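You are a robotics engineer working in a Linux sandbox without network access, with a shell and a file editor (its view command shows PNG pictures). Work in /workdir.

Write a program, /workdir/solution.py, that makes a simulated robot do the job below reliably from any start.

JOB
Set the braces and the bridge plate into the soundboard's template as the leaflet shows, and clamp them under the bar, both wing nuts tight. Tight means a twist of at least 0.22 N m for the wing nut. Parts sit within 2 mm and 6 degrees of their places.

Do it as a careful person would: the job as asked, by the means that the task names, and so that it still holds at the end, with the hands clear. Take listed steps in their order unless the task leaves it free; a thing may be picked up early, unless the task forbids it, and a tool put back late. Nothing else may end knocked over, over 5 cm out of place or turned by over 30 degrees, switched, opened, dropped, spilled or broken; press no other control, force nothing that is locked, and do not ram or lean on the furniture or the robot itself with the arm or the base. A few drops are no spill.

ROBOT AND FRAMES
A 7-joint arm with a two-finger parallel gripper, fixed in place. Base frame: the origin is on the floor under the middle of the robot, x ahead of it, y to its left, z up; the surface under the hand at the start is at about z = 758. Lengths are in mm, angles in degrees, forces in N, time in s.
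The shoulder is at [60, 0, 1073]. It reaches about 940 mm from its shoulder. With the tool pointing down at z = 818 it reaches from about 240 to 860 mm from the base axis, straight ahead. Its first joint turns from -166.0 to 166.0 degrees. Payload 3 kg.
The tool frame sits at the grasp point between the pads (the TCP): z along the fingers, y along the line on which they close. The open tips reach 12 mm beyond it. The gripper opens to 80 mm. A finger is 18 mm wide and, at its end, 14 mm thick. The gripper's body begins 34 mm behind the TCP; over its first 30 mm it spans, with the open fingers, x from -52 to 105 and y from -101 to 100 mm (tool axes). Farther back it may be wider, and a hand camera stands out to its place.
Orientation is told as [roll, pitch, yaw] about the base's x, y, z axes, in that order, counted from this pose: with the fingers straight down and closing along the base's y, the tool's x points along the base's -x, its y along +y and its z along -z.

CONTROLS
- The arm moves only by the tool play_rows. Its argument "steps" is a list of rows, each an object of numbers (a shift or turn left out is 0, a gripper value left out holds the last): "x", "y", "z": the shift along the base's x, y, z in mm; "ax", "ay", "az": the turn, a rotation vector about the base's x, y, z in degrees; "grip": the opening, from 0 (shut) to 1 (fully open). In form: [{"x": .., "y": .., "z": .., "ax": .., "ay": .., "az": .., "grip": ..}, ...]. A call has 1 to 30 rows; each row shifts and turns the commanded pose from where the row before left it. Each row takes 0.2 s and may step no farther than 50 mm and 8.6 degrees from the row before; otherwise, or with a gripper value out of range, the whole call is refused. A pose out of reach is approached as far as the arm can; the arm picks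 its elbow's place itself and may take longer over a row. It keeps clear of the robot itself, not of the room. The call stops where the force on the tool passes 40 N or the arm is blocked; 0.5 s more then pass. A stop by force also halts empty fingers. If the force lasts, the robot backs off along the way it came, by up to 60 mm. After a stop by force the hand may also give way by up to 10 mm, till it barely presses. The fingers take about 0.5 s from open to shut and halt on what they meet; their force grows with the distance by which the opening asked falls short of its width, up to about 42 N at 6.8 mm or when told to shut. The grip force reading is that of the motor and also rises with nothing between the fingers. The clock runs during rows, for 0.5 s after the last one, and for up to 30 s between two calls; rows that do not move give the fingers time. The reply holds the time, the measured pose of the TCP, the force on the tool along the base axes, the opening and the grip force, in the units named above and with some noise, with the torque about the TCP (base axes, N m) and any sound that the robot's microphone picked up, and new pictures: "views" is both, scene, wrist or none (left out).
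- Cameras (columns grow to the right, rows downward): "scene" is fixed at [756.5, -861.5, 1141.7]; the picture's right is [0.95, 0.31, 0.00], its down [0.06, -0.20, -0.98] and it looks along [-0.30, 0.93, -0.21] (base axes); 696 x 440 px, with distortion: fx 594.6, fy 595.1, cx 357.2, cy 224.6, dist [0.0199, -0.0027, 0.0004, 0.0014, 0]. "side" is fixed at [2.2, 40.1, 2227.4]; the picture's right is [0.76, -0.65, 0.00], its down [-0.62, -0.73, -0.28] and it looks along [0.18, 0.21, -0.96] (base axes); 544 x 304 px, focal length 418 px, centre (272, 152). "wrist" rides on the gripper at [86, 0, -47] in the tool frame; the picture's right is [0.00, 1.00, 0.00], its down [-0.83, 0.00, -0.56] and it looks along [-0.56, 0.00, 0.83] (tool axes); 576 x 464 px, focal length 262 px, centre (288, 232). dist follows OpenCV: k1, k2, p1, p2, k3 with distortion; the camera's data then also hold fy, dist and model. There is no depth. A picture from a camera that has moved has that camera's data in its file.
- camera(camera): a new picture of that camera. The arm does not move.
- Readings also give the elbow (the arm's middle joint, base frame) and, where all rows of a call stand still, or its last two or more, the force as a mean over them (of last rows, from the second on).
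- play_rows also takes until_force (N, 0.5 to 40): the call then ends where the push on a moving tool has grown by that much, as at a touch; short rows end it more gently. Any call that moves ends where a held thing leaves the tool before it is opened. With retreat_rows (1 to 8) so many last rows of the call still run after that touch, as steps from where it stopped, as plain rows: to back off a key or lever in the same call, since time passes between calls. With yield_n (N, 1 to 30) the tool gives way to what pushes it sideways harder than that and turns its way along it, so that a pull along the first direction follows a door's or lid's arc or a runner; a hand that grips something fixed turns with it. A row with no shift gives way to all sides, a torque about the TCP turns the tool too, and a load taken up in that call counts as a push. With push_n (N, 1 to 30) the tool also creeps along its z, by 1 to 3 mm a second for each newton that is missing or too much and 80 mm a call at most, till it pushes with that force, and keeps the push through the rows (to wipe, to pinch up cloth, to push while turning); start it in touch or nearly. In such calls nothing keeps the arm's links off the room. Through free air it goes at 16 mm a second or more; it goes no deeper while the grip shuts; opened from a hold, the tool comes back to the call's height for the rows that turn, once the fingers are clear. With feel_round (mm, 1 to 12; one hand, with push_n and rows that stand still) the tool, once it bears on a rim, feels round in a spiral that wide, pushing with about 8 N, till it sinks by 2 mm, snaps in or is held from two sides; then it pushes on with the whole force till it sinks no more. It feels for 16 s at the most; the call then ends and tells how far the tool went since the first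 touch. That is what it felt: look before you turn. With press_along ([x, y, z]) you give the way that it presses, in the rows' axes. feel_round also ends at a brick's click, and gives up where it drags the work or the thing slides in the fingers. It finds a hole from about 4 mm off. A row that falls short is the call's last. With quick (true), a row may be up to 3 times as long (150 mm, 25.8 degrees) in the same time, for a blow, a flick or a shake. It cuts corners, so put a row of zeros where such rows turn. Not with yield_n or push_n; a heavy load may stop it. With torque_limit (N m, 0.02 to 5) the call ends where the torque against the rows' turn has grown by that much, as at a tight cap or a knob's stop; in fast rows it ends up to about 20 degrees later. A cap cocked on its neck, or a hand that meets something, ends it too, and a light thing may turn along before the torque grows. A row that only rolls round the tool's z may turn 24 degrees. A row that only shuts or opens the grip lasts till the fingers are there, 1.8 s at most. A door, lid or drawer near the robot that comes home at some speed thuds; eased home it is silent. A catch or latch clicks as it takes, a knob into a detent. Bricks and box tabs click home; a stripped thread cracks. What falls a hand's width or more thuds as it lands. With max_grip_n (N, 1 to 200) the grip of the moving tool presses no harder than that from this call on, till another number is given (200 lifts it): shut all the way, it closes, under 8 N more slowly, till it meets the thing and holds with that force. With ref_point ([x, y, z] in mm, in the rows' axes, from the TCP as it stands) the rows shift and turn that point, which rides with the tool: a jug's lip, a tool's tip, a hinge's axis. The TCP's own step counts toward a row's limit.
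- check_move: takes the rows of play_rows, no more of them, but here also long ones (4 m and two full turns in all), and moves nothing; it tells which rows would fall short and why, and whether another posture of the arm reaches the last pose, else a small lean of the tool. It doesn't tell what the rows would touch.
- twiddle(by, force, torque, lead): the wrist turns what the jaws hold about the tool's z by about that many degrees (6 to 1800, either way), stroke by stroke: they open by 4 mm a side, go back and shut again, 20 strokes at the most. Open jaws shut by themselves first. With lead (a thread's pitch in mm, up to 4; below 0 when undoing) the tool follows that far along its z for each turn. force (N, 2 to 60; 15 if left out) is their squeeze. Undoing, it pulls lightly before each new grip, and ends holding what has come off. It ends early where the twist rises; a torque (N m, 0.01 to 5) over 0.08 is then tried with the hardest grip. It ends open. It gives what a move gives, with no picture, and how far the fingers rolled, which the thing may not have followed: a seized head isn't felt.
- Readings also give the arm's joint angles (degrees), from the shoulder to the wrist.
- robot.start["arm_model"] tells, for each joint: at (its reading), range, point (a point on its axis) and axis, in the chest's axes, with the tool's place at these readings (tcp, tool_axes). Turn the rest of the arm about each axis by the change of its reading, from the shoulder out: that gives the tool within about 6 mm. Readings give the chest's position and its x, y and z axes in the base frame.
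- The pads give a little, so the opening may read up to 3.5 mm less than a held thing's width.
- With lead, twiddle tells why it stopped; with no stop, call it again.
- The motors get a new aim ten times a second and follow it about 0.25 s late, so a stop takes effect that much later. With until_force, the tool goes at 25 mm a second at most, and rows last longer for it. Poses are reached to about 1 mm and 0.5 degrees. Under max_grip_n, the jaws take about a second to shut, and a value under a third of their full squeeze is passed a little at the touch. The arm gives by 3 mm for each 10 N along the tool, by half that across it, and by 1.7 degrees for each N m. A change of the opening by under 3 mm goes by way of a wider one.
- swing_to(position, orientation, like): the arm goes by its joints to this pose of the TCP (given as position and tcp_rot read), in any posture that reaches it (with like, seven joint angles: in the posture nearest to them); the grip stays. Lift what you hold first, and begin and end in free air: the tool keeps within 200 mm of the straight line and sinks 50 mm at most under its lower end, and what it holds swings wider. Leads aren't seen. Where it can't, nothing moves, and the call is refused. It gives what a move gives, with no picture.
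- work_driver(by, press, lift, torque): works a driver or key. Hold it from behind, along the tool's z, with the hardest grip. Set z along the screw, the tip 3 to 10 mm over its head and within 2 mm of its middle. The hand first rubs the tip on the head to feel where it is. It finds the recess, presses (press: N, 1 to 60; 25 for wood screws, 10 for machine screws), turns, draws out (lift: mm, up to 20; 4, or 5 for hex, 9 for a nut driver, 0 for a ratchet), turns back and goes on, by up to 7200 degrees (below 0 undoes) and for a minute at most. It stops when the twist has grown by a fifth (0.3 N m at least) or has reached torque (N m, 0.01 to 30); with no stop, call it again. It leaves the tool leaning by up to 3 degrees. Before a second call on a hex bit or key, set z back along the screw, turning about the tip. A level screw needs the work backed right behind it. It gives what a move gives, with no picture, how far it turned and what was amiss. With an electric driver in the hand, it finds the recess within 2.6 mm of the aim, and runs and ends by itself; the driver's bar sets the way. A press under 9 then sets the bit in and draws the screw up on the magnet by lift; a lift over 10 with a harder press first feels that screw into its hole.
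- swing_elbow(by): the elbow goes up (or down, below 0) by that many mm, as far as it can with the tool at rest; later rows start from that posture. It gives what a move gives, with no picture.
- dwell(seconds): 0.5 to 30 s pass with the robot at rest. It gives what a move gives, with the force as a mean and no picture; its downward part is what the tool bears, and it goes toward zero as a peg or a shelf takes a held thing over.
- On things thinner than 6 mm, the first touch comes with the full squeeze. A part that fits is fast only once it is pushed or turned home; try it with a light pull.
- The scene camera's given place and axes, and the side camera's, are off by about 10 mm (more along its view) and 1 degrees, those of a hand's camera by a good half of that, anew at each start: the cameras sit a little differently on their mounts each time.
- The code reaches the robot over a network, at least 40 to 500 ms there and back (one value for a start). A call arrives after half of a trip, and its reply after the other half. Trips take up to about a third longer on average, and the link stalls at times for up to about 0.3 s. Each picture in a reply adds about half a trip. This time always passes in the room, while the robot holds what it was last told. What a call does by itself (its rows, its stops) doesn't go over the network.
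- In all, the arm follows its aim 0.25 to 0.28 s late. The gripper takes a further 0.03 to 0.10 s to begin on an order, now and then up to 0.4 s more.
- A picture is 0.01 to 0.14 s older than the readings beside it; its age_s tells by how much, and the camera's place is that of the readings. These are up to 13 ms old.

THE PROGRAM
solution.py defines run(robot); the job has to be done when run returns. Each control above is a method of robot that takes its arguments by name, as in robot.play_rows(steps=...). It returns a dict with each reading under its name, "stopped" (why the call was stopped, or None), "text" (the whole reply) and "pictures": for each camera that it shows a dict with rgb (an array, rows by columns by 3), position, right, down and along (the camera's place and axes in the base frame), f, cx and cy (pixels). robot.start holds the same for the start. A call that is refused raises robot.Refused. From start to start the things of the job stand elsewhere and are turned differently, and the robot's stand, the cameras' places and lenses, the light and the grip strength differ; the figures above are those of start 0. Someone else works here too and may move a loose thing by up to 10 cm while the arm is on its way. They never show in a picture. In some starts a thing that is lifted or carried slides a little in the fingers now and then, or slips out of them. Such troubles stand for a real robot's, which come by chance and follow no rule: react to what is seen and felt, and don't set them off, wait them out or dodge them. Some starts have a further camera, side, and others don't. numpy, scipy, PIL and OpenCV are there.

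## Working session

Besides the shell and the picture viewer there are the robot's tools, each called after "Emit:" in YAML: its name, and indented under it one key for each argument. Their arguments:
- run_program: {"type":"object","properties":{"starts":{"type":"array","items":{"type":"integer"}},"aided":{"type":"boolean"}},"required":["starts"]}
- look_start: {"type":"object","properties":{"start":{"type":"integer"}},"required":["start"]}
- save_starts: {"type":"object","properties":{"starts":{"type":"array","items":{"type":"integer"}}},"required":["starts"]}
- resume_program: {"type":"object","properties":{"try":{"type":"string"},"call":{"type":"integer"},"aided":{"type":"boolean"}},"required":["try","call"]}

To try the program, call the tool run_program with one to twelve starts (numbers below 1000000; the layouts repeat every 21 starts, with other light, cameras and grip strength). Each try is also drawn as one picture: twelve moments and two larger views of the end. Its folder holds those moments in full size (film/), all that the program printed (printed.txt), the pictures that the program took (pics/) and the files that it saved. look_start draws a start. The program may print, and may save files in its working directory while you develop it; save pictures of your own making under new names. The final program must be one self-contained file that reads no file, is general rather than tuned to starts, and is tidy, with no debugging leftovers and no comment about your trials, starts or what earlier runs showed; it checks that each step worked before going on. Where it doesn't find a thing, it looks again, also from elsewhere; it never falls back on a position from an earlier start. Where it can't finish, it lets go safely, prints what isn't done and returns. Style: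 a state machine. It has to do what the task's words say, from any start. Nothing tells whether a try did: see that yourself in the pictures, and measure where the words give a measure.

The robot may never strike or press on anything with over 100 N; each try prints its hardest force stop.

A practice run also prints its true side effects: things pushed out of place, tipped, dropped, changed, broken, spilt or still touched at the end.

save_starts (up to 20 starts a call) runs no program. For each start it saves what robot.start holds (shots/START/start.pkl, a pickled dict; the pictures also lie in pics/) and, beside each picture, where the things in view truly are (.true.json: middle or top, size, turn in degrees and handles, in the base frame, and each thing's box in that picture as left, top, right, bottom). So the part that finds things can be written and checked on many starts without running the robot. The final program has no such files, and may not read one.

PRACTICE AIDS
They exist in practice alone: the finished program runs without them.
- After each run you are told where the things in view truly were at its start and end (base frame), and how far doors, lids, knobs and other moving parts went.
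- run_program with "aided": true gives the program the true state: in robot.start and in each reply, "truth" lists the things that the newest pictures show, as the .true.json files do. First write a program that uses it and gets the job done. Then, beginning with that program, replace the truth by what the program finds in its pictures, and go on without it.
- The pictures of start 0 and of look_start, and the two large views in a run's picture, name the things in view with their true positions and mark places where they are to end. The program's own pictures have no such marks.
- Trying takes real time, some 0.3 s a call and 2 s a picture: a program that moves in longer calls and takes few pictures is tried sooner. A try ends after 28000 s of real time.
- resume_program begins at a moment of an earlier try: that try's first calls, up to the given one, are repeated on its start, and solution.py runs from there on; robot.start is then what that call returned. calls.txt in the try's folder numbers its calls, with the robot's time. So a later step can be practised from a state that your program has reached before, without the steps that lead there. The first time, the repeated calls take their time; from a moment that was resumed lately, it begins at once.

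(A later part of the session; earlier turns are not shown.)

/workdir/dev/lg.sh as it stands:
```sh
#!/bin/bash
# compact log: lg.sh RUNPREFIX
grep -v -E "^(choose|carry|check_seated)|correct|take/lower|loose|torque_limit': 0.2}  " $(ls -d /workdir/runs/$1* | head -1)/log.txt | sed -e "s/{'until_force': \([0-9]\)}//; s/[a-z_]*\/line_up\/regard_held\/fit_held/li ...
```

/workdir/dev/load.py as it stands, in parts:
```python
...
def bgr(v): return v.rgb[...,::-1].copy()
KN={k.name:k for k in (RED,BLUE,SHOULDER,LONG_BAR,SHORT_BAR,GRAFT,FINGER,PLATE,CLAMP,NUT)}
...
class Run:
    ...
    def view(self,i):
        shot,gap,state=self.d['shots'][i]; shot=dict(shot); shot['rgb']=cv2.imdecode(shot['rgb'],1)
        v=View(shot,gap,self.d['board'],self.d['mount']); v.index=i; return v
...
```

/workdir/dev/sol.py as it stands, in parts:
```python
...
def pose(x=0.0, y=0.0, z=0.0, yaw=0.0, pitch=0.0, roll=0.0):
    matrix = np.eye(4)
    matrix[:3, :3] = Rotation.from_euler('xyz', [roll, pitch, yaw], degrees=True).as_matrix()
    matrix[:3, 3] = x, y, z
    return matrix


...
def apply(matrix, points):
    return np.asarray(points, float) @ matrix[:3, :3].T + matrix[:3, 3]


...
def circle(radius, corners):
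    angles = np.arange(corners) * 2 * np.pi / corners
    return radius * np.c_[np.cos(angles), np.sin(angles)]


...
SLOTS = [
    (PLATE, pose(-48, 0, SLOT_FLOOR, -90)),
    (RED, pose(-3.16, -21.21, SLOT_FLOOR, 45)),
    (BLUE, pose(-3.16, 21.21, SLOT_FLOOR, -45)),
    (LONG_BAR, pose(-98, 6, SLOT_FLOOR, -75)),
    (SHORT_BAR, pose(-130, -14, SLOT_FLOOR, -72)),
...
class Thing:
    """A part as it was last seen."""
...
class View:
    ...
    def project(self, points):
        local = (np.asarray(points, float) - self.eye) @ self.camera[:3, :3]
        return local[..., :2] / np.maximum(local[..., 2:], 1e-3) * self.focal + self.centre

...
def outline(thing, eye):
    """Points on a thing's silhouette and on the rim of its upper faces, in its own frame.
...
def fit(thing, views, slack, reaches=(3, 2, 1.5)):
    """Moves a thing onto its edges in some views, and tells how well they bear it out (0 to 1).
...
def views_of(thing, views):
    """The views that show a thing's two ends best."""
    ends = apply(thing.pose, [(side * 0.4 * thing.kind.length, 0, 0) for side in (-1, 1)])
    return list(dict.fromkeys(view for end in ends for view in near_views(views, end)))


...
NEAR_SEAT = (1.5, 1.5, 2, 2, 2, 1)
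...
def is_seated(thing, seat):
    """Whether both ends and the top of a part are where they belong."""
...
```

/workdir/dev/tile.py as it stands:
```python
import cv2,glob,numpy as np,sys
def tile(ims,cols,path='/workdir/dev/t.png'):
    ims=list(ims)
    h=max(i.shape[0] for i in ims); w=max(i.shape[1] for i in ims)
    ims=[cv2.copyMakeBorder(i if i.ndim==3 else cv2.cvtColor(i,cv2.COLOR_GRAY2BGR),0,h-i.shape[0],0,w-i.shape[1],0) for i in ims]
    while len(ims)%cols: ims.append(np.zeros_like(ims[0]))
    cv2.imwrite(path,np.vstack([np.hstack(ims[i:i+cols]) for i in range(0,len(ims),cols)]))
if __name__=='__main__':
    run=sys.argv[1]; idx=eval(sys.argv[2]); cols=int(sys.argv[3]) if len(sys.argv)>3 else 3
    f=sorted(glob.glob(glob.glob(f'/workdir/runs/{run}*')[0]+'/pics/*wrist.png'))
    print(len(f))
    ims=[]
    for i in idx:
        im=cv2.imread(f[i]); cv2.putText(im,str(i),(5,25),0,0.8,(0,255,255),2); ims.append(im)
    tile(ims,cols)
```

```bash
cd /workdir && bash dev/lg.sh 022_start5 | grep -v -E "pick_up_trail|/lower \[|^search|^take|^stand" | sed -n '4,75p' | cut -c1-190
```

```text
 fit take/hover finger brace [0.34 0.15 0. 0. 0. 0.12] 0.85 pics [13]
 play _run_module_as_main/_run_code/lower in row 7: TOUCH [-0.08 0.51 2.7 -0.02 0.15 -0.03] F [-0.5 -1.2 1.5] gap 5.9
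 trace finger brace from [ 300. -108. 0.] to [ 300. -108. 0.] 0 -> [ 299.43 -106.84 -0.44] [ 0.26 -0.09 0.01] 0.82 pics [14, 15, 16]
 fit take/hover finger brace [ 0.15 0.12 0. -0. -0. -0. ] 0.8 pics [17]
 play _run_module_as_main/_run_code/lower in row 7: TOUCH [ 0.82 -1.17 2.43 0.23 0.1 -0.1 ] F [ 1.2 -0.3 0.5] gap 6.4
 trace finger brace from [ 288. -120. 0.] to [ 288. -120. 0.] 90 -> [ 294.59 -121.35 -0.11] [ 0.11 -0.02 89.93] 0.92 pics [18, 19, 20]
 fit take/hover finger brace [-0.08 -0.12 0. -0. -0. 0.11] 0.88 pics [21]
 play _run_module_as_main/_run_code/lower in row 7: TOUCH [ 0.39 -0.34 2.98 0.28 -0.17 0.22] F [0.3 0.6 0.3] gap 6.3
 trace finger brace from [ 288. -120. 0.] to [ 288. -120. 0.] 90 -> [ 296.24 -120.43 -0.59] [-0.53 -0.15 90. ] 0.91 pics [22, 23, 24]
 fit take/hover finger brace [-0.15 -0.21 0. 0. -0. 0.13] 0.85 pics [25]
 play _run_module_as_main/_run_code/lower in row 7: TOUCH [-1.42 -1.13 2.03 -0.04 -0.05 -0.04] F [ 0.6 -0.7 0.2] gap 6.1
 trace finger brace from [ 288. -120. 0.] to [ 288. -120. 0.] 90 -> [ 295.26 -120.49 -0.55] [ 0.05 -0.19 90.46] 0.79 pics [26, 27, 28]
 fit take/hover finger brace [-0.11 0.01 0. 0. 0. 0.24] 0.85 pics [29]
 play _run_module_as_main/_run_code/lower in row 7: TOUCH [ 1.36 1.14 2.3 -0.09 -0.11 -0.28] F [-0.2 0.1 -0.6] gap 6.1
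 trace finger brace from [ 288. -120. 0.] to [ 288. -120. 0.] 90 -> [ 293.97 -119.99 -0.13] [-0.32 0.12 89.96] 0.73 pics [30, 31, 32]
 fit take/hover finger brace [ 0.04 0.22 0. -0. -0. 0.16] 0.85 pics [33]
 play _run_module_as_main/_run_code/lower in row 6: TOUCH [-0.65 -0.52 2.53 0.01 0.16 0.34] F [ 0.1 -0.6 1. ] gap 6.0
 trace finger brace from [ 288. -120. 0.] to [ 288. -120. 0.] 90 -> [ 293.93 -120.42 -0.22] [-1.43 -0.1 90.41] LYING 0.76 pics [34, 35, 36]
 part [ 293.93 -120.42 -0.22] 90 grasp (([ 0. , 0. , 14.2]), 0, ([0., 0.]), 25, (3.0)) 
 fit take/hover finger brace [-0.43 -0.08 0. -0. 0. 0.11] 0.78 pics [37]
 play stand_up/lower in row 7: TOUCH [ 1. -0.67 2.77 0.15 0.25 -0.35] F [ 0.4 -0.2 1.1] gap 11.7
 trace finger brace from [ 235.5 -127. 0. ] to [ 235.5 -127. 0. ] 90 -> [ 230.67 -127.37 -0.27] [ 0.73 -0.16 89.41] 0.71 pics [38, 39, 40]
 part [ 230.67 -127.37 -0.27] 89 grasp None slide (0.0, 0.0, ([0., 0.]), ([ 10.61, -22.64])) cpu 0
slide_clear finger brace t 359.5 pic 41
 fit slide_clear/hover finger brace [-0.3 -0.29 0. -0. -0. -0.1 ] 0.87 pics [41]
 play slide_clear/lower in row 10: TOUCH [-1.37 -0.25 4.69 0.19 -0.06 -0.12] F [-0. -0.8 1.1] gap 0.1
 play slide_clear/press {'push_n': 4, 'press_along': [0, 0, -1]} [ 0.25 0.52 0. -0.2 0.2 0.1 ] F [-0.9 -0.1 4.8] gap 0.1
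 trace finger brace from [ 230.67 -127.37 -0.27] to [ 241.28 -150.01 -0.27] 89 -> [ 240.67 -148.05 -0.18] [ 0.6 0.73 89.49] 0.64 pics [42, 43, 44]
 fit take/hover finger brace [ 0.95 -0.7 0. 0. -0. -0.7 ] 0.7 pics [45]
 TROUBLE the finger brace is not between the fingers
recover finger brace t 406.5 pic 46
survey finger brace t 408.7 pic 46
 fit take/hover finger brace [0.11 0.2 0. 0. 0. 0.01] 0.85 pics [57]
 play _run_module_as_main/_run_code/lower in row 7: TOUCH [-0.26 -0.71 2.3 -0. 0.24 0.23] F [-0.6 0.4 1.3] gap 6.0
 trace finger brace from [ 288. -120. 0.] to [ 288. -120. 0.] 90 -> [ 296.33 -120.86 -0.18] [-0.62 0.21 90.12] 0.91 pics [58, 59, 60]
 fit take/hover finger brace [ 0.03 -0.05 0. 0. 0. 0.09] 0.88 pics [61]
 play _run_module_as_main/_run_code/lower in row 7: TOUCH [-0.43 -1.36 2.93 -0.24 0.57 -0.09] F [-0.2 -0.1 -0.9] gap 6.1
 trace finger brace from [ 288. -120. 0.] to [ 288. -120. 0.] 90 -> [ 292.89 -121.63 -0. ] [ 0.09 0.2 89.67] 0.84 pics [62, 63, 64]
 fit take/hover finger brace [ 0.1 -0.11 0. 0. -0. 0.06] 0.85 pics [65]
 play _run_module_as_main/_run_code/lower in row 7: TOUCH [-0.84 -1.29 2.49 0.01 0.02 0.09] F [ 0.6 -0. -0.2] gap 6.2
 trace finger brace from [ 288. -120. 0.] to [ 288. -120. 0.] 90 -> [ 240.58 -148.19 0.19] [ 1.43 0.5 89.59] 0.92 pics [66, 67, 68]
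 fit take/hover finger brace [ 0.01 0.24 0. -0. -0. -0.11] 0.72 pics [69]
 play take/come_down/lower in row 4: TOUCH [ 0.39 -0.62 5.68 -0.06 0.05 -0.25] F [-0.4 -2. 1.5] gap 13.4
 TROUBLE something is in the way of the fingers
recover finger brace t 595.3 pic 70
survey finger brace t 598.8 pic 70
 fit take/hover finger brace [-0.29 -0.02 0. 0. 0. 0.38] 0.8 pics [81]
 play _run_module_as_main/_run_code/lower in row 8: TOUCH [-0.13 0.7 4. 0.03 -0.06 -0.21] F [ 0.2 -0.1 0.4] gap 5.6
 trace finger brace from [ 288. -120. 0.] to [ 288. -120. 0.] 90 -> [ 240.43 -148.17 -0.06] [ 1.25 0.51 89.67] 0.93 pics [82, 83, 84]
 fit take/hover finger brace [ 0.45 -0.15 0. -0. -0. -0.13] 0.54 pics [85]
 play take/come_down/lower in row 4: TOUCH [-0.72 0.43 8.15 -0.05 0.09 -0.1 ] F [-0.1 -0.1 0.2] gap 13.6
 TROUBLE something is in the way of the fingers
recover finger brace t 701.4 pic 86
survey finger brace t 704.9 pic 86
 fit take/hover finger brace [ 0.34 -0.05 0. 0. 0. -0.15] 0.85 pics [97]
 play _run_module_as_main/_run_code/lower in row 8: TOUCH [-0.38 1.08 3.8 -0.04 -0.19 -0.16] F [-0.7 -1.5 -0.5] gap 6.0
 trace finger brace from [300. 132. 0.] to [300. 132. 0.] 0 -> [299.12 128.88 -0.06] [-0.54 0.21 -0.09] LYING 0.82 pics [98, 99, 100]
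 part [299.12 128.88 -0.06] 0 grasp (([ 0. , 0. , 14.2]), 180, ([0., 0.]), 25, (3.0)) 
 fit take/hover finger brace [ 0.2 -0.24 -0. 0. 0. 0.17] 0.78 pics [101]
 play stand_up/lower in row 7: TOUCH [ 0.27 -0.47 2.38 -0.04 -0.06 -0. ] F [-0.4 0.4 -0.1] gap 11.7
 trace finger brace from [-210. -152.5 0. ] to [-210. -152.5 0. ] 0 -> [-208.56 -148.87 -0.15] [1.7 0.13 0.99] 0.69 pics [102, 103, 104]
 part [-208.56 -148.87 -0.15] 1 grasp None slide (0.0, 0.0, ([0., 0.]), ([-25. , -0.43])) cpu 0
slide_clear finger brace t 839.1 pic 105
 fit slide_clear/hover finger brace [-0.19 -0.22 0. -0. -0. -0.19] 0.85 pics [105]
 play slide_clear/lower in row 9: TOUCH [ 0.73 -0.62 4.28 0.35 -0.09 0.03] F [ 0.3 -0.3 0.8] gap 0.1
 play slide_clear/press {'push_n': 4, 'press_along': [0, 0, -1]} [ 0.1 0.17 -0.1 0. 0. 0. ] F [0.8 0.8 2.9] gap 0.1
 trace finger brace from [-208.56 -148.87 -0.15] to [-233.56 -149.3 -0.15] 1 -> [-231.77 -148.04 0.05] [ -0.95 0.66 -179.11] 0.82 pics [106, 107, 108]
 fit take/hover finger brace [-0.09 -0.11 0. 0. -0. 0.19] 0.88 pics [109]
 play _run_module_as_main/_run_code/lower in row 7: TOUCH [ 0.22 -0.25 2.68 -0.11 0.18 -0. ] F [ 0.1 -0.7 -0.8] gap 6.1
 trace finger brace from [291.51 -8.49 0. ] to [291.51 -8.49 0. ] 135 -> [293.02 -7.82 -0.42] [ 0.02 -0. 135.26] 0.78 pics [110, 111, 112]
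 fit take/hover finger brace [ 0.13 -0.03 0. -0. -0. -0.04] 0.85 pics [113]
 play _run_module_as_main/_run_code/lower in row 7: TOUCH [-0.79 -0.86 2.16 0.1 -0.03 -0.33] F [ 0.1 -1.4 1.3] gap 6.0
```

```bash
cd /workdir && cat > dev/show4.py <<'EOF'
# show4.py RUN cols pics : zoomed crops with the fitted model as a wire frame
from load import *
R=Run(sys.argv[1]); ims=[]
for a in sys.argv[3:]:
    i=int(a); v=R.view(i); f=[f for f in R.fits if i in f[5] and 'pick_up' not in f[0]][-1]; t=Thing(KN[f[1]],f[3])
    px=np.clip(v.project(np.concatenate(t.corners)),0,[576,464]); c=(px.min(0)+px.max(0))/2; size=330
    Z=min(4,size/(np.ptp(px,axis=0).max()+20)); M=np.array([[Z,0,size/2-Z*c[0]],[0,Z,size/2-Z*c[1]]])
    im=cv2.warpAffine(bgr(v),M,(size,size),flags=cv2.INTER_CUBIC)
    for p in v.project(apply(t.pose,outline(t,v.eye)[0])): cv2.circle(im,tuple(np.round((M@[*p,1])*16).astype(int).tolist()),24,(255,0,255),-1,cv2.LINE_AA,4)
    cv2.putText(im,f'{i} {f[1][-6:]} {f[4]:.2f}',(5,20),0,0.6,(0,255,255),2); ims.append(im)
tile(ims,int(sys.argv[2]))
EOF
python3 dev/show4.py 022_start5 4 38 39 40 41 42 43 44 45 66 67 68 69
```

```text
(no output)
```

View /workdir/dev/t.png

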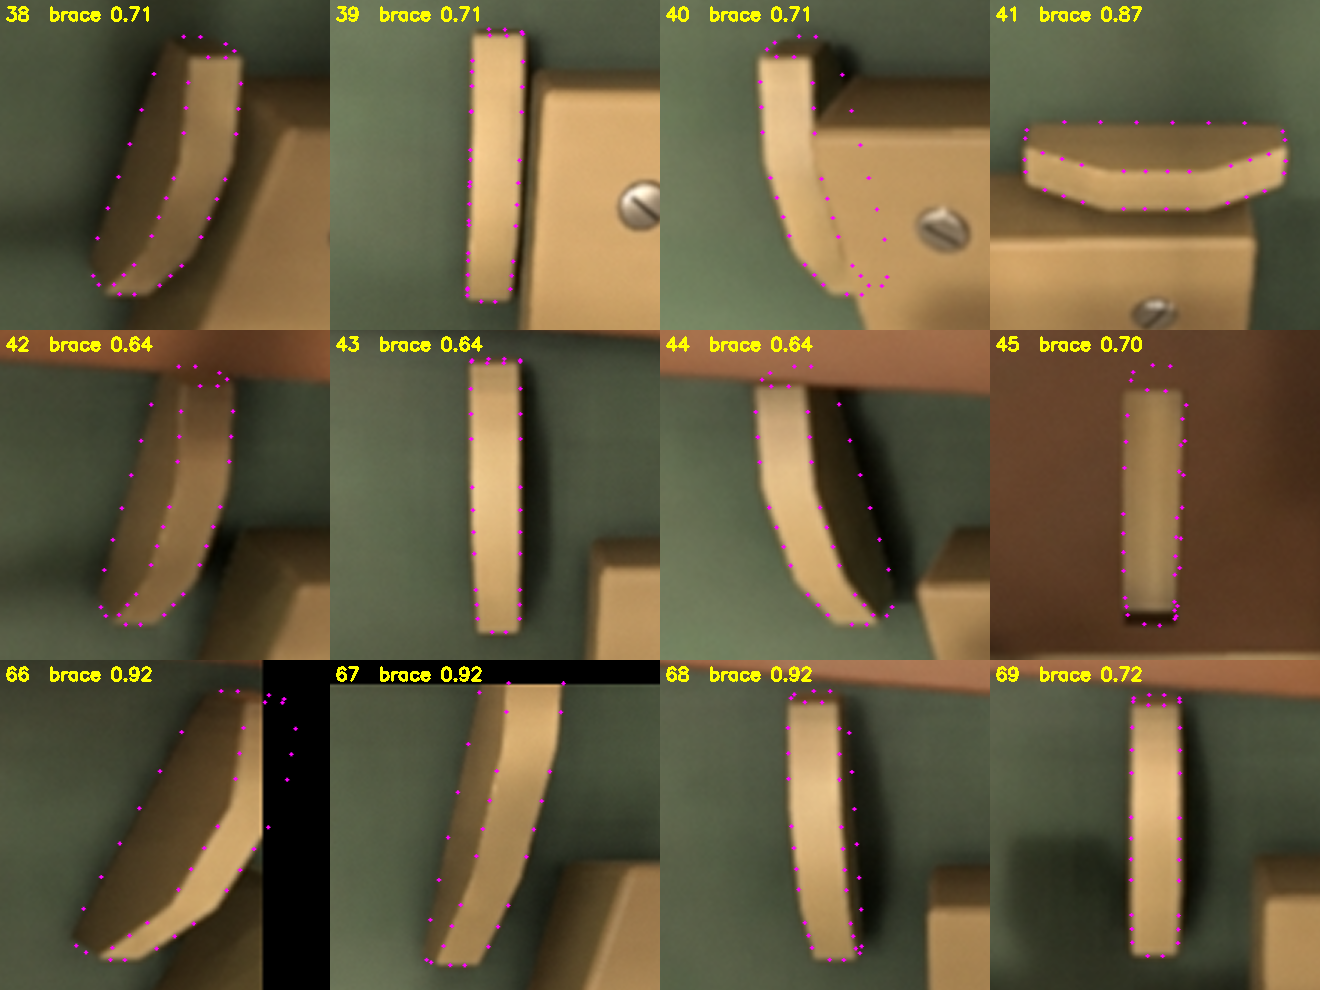

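```bash
cd /workdir && grep -A1 "pics \[42, 43, 44\]" runs/022_start5/log.txt | sed 's/  */ /g' | cut -c1-200 | head -3; cat > dev/m.py <<'EOF'
from load import *
R=Run('020_start4')
for ids in ([25,26,27,28],[36,37,38,39],[47,48,49,50]):
    vs=[R.view(i) for i in ids]; out=[]
    for k,s in SLOTS[1:]:
        t=Thing(k,s); seen,sup=fit(t,views_of(t,vs),NEAR_SEAT); out.append(f'{sup:.2f}{"S"*int(is_seated(seen,s))}')
    print(out)
# empty slots in the close views taken for the part before
for r in ('019_start1','019_start3','020_start2','020_start11'):
    R=Run(r); F=[f for f in R.fits if f[0]=='check_seated']; out=[]
    for n,f in enumerate(F[:10]):
        vs=[R.view(i) for i in f[5]]
        for k,s in SLOTS[n+2:]:
            if norm(s[:2,3]-f[2][:2,3])<70:
                seen,sup=fit(Thing(k,s),vs,NEAR_SEAT,(7,4,2,1.5)); out.append(f'{k.name[:4]} {sup:.2f}{"S"*int(is_seated(seen,s))} z{seen.pose[2,3]-s[2,3]:.0f}')
    print(out)
EOF
python3 dev/m.py; bash dev/lg.sh 022_start6 | grep -B6 -A3 "40 N" | cut -c1-190;  bash dev/lg.sh 022_start6 | tail -22 | grep -v pick_up
```

```text
 trace finger brace from [ 230.67 -127.37 -0.27] to [ 241.28 -150.01 -0.27] 89 -> [ 240.67 -148.05 -0.18] [ 0.6 0.73 89.49] 0.64 pics [42, 43, 44]
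 fit search/pick_up_trail finger brace [ 0.68 -0.2 -1.46 -6.62 0.13 0.64] 0.66 pics [42, 43, 44]
take finger brace t 392.1 pic 45
['0.55', '0.34', '0.29', '0.36', '0.26', '0.65', '0.27', '0.49', '0.81', '0.38']
['0.48', '0.44', '0.21', '0.38', '0.24', '0.33', '0.57', '0.36', '0.78', '0.36']
['0.11', '0.38', '0.35', '0.17', '0.51', '0.50', '0.26', '0.35', '0.67', '0.32']
['blue 0.16 z-3', 'long 0.24 z-6', 'fing 0.37 z-1', 'fing 0.19 z-11']
['blue 0.05 z-8', 'long 0.32 z-5', 'fing 0.34 z-1', 'fing 0.26 z-1']
['blue 0.04 z-9', 'long 0.43 z-5', 'fing 0.18 z6', 'fing 0.16 z-9']
['blue 0.08 z-9', 'long 0.23 z-4', 'fing 0.21 z-7', 'fing 0.37 z-1']
 part [ 195.45 -173.45 -0.43] -176 grasp (([ 0. , 0. , 14.2]), 0, ([0., 0.]), 21, (5.0)) 
take finger brace t 425.7 pic 53
 fit take/hover finger brace [ 0.23 -0.06 -0. -0. -0. -0.19] 0.79 pics [53]
 play take/come_down/lower [ 0.33 0.58 1.5 -0.22 0.21 0.05] F [0.42 0.42 0.4 ] gap 20.8
stand_up finger brace t 454.8 pic 54
 play stand_up/lower in row 7: TOUCH [ 0.65 -0.35 0.44 -0.4 -0.13 -0.04] F [-1.06 -0.5 -0.2 ] gap 11.8
 play stand_up/let_go/set_gap {} in row 1: the force on the tool passed its limit at 40 N (the readings are from af [-0.07 -2.62 0.3 -0.2 0.1 -0.1 ] F [-1.76 -4.19 5.84] 
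 TROUBLE the arm was stopped (stopped in row 1: the force on the tool passed its limit at 40 N (the readings are from after the stop); the commanded pose is now the measu
recover finger brace t 460.0 pic 54
 play recover/clear_hand/lower in row 8: TOUCH [-0.03 -0.14 9.4 -0.18 -0.39 0.05] F [ 0.21 0.35 -0.3 ] gap 16.5
search finger brace t 479.8 pic 54
take wide shoulder brace t 2125.8 pic 229
 fit take/hover wide shoulde [ 0.14 0.14 0. 0. -0. -0.05] 0.9 pics [229]
 play take/come_down/lower [ 0.54 1.15 0.46 -0.16 0.13 0.17] F [-0.57 0.85 -0.2 ] gap 24.0
 play _run_module_as_main/_run_code/lower in row 7: TOUCH [-0.42 0.91 3.13 -0.07 -0.1 0.26] F [-0.64 -0.21 1.1 ] gap 11.0
search wide shoulder brace t 2151.3 pic 230
 trace wide shoulde from [ 411.51 -111.51 0. ] to [ 411.51 -111.51 0. ] 45 -> [ 412.49 -112.66 -0.35] [ 0.33 -0.1 45.19] 0.93 pics [230, 231, 232]
take wide shoulder brace t 2160.2 pic 233
 fit take/hover wide shoulde [-0.06 -0.06 0. 0. 0. -0.05] 0.9 pics [233]
 play take/come_down/lower [-0.3 1.28 -0.58 -0.04 -0.03 -0.29] F [ 0. -0.14 0.1 ] gap 24.2
 play _run_module_as_main/_run_code/lower in row 7: TOUCH [ 0.31 1.52 2.89 -0.25 -0.1 -0.16] F [0.92 0.07 0.1 ] gap 10.8
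search wide shoulder brace t 2185.1 pic 234
 trace wide shoulde from [ 411.51 -111.51 0. ] to [ 411.51 -111.51 0. ] 45 -> [ 412.28 -110.97 -0.31] [ 0.23 -0.1 44.78] 0.9 pics [234, 235, 236]
take wide shoulder brace t 2194.0 pic 237
 fit take/hover wide shoulde [-0.01 0.23 -0. 0. 0. -0.04] 0.9 pics [237]
 play take/come_down/lower [ 0.68 -1.43 0.03 -0.01 0.19 -0.26] F [-0.07 -0.5 0.1 ] gap 24.1
 play _run_module_as_main/_run_code/lower in row 7: TOUCH [ 0.15 0.12 2.77 0.13 0.05 -0.02] F [ 0.64 -0.07 -0.4 ] gap 10.9
search wide shoulder brace t 2219.9 pic 238
 trace wide shoulde from [ 411.51 -111.51 0. ] to [ 411.51 -111.51 0. ] 45 -> [ 411.29 -111.46 -0.37] [ 0.17 -0.1 44.87] 0.94 pics [238, 239, 240]
```

```bash
cd /workdir; ls; ls dev dev/src; wc -l dev/src/*
```

```text
dev
pics
runs
shots
solution.py
start0
dev:
a.py
b.py
ba8.pkl
base.py
build.py
c.py
d.py
e.py
ed.py
f.py
fitgeo.py
g.py
geo.py
h.py
i.py
init.pkl
j.py
k.py
l.py
lay.py
lg.sh
load.py
m.py
m_scene_0.png
m_scene_1.png
m_scene_2.png
m_side_0.png
m_side_1.png
m_side_2.png
m_wrist_0.png
m_wrist_1.png
m_wrist_2.png
mont.py
pair.py
show.py
show2.py
show3.py
show4.py
sol.py
src
src_ctx3
t.png
t2.png
tail_lib.py
tail_log.py
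tail_p.py
tail_survey.py
tail_x1.py
tail_x2.py
tail_x3.py
tail_x4.py
tail_x5.py
tail_x6.py
tail_x6b.py
tile.py

dev/src:
10_model.py
20_view.py
30_fit.py
35_trace.py
40_plan.py
50_arm.py
60_job.py
  284 dev/src/10_model.py
  238 dev/src/20_view.py
  290 dev/src/30_fit.py
   87 dev/src/35_trace.py
  392 dev/src/40_plan.py
  112 dev/src/50_arm.py
  477 dev/src/60_job.py
 1880 total
```

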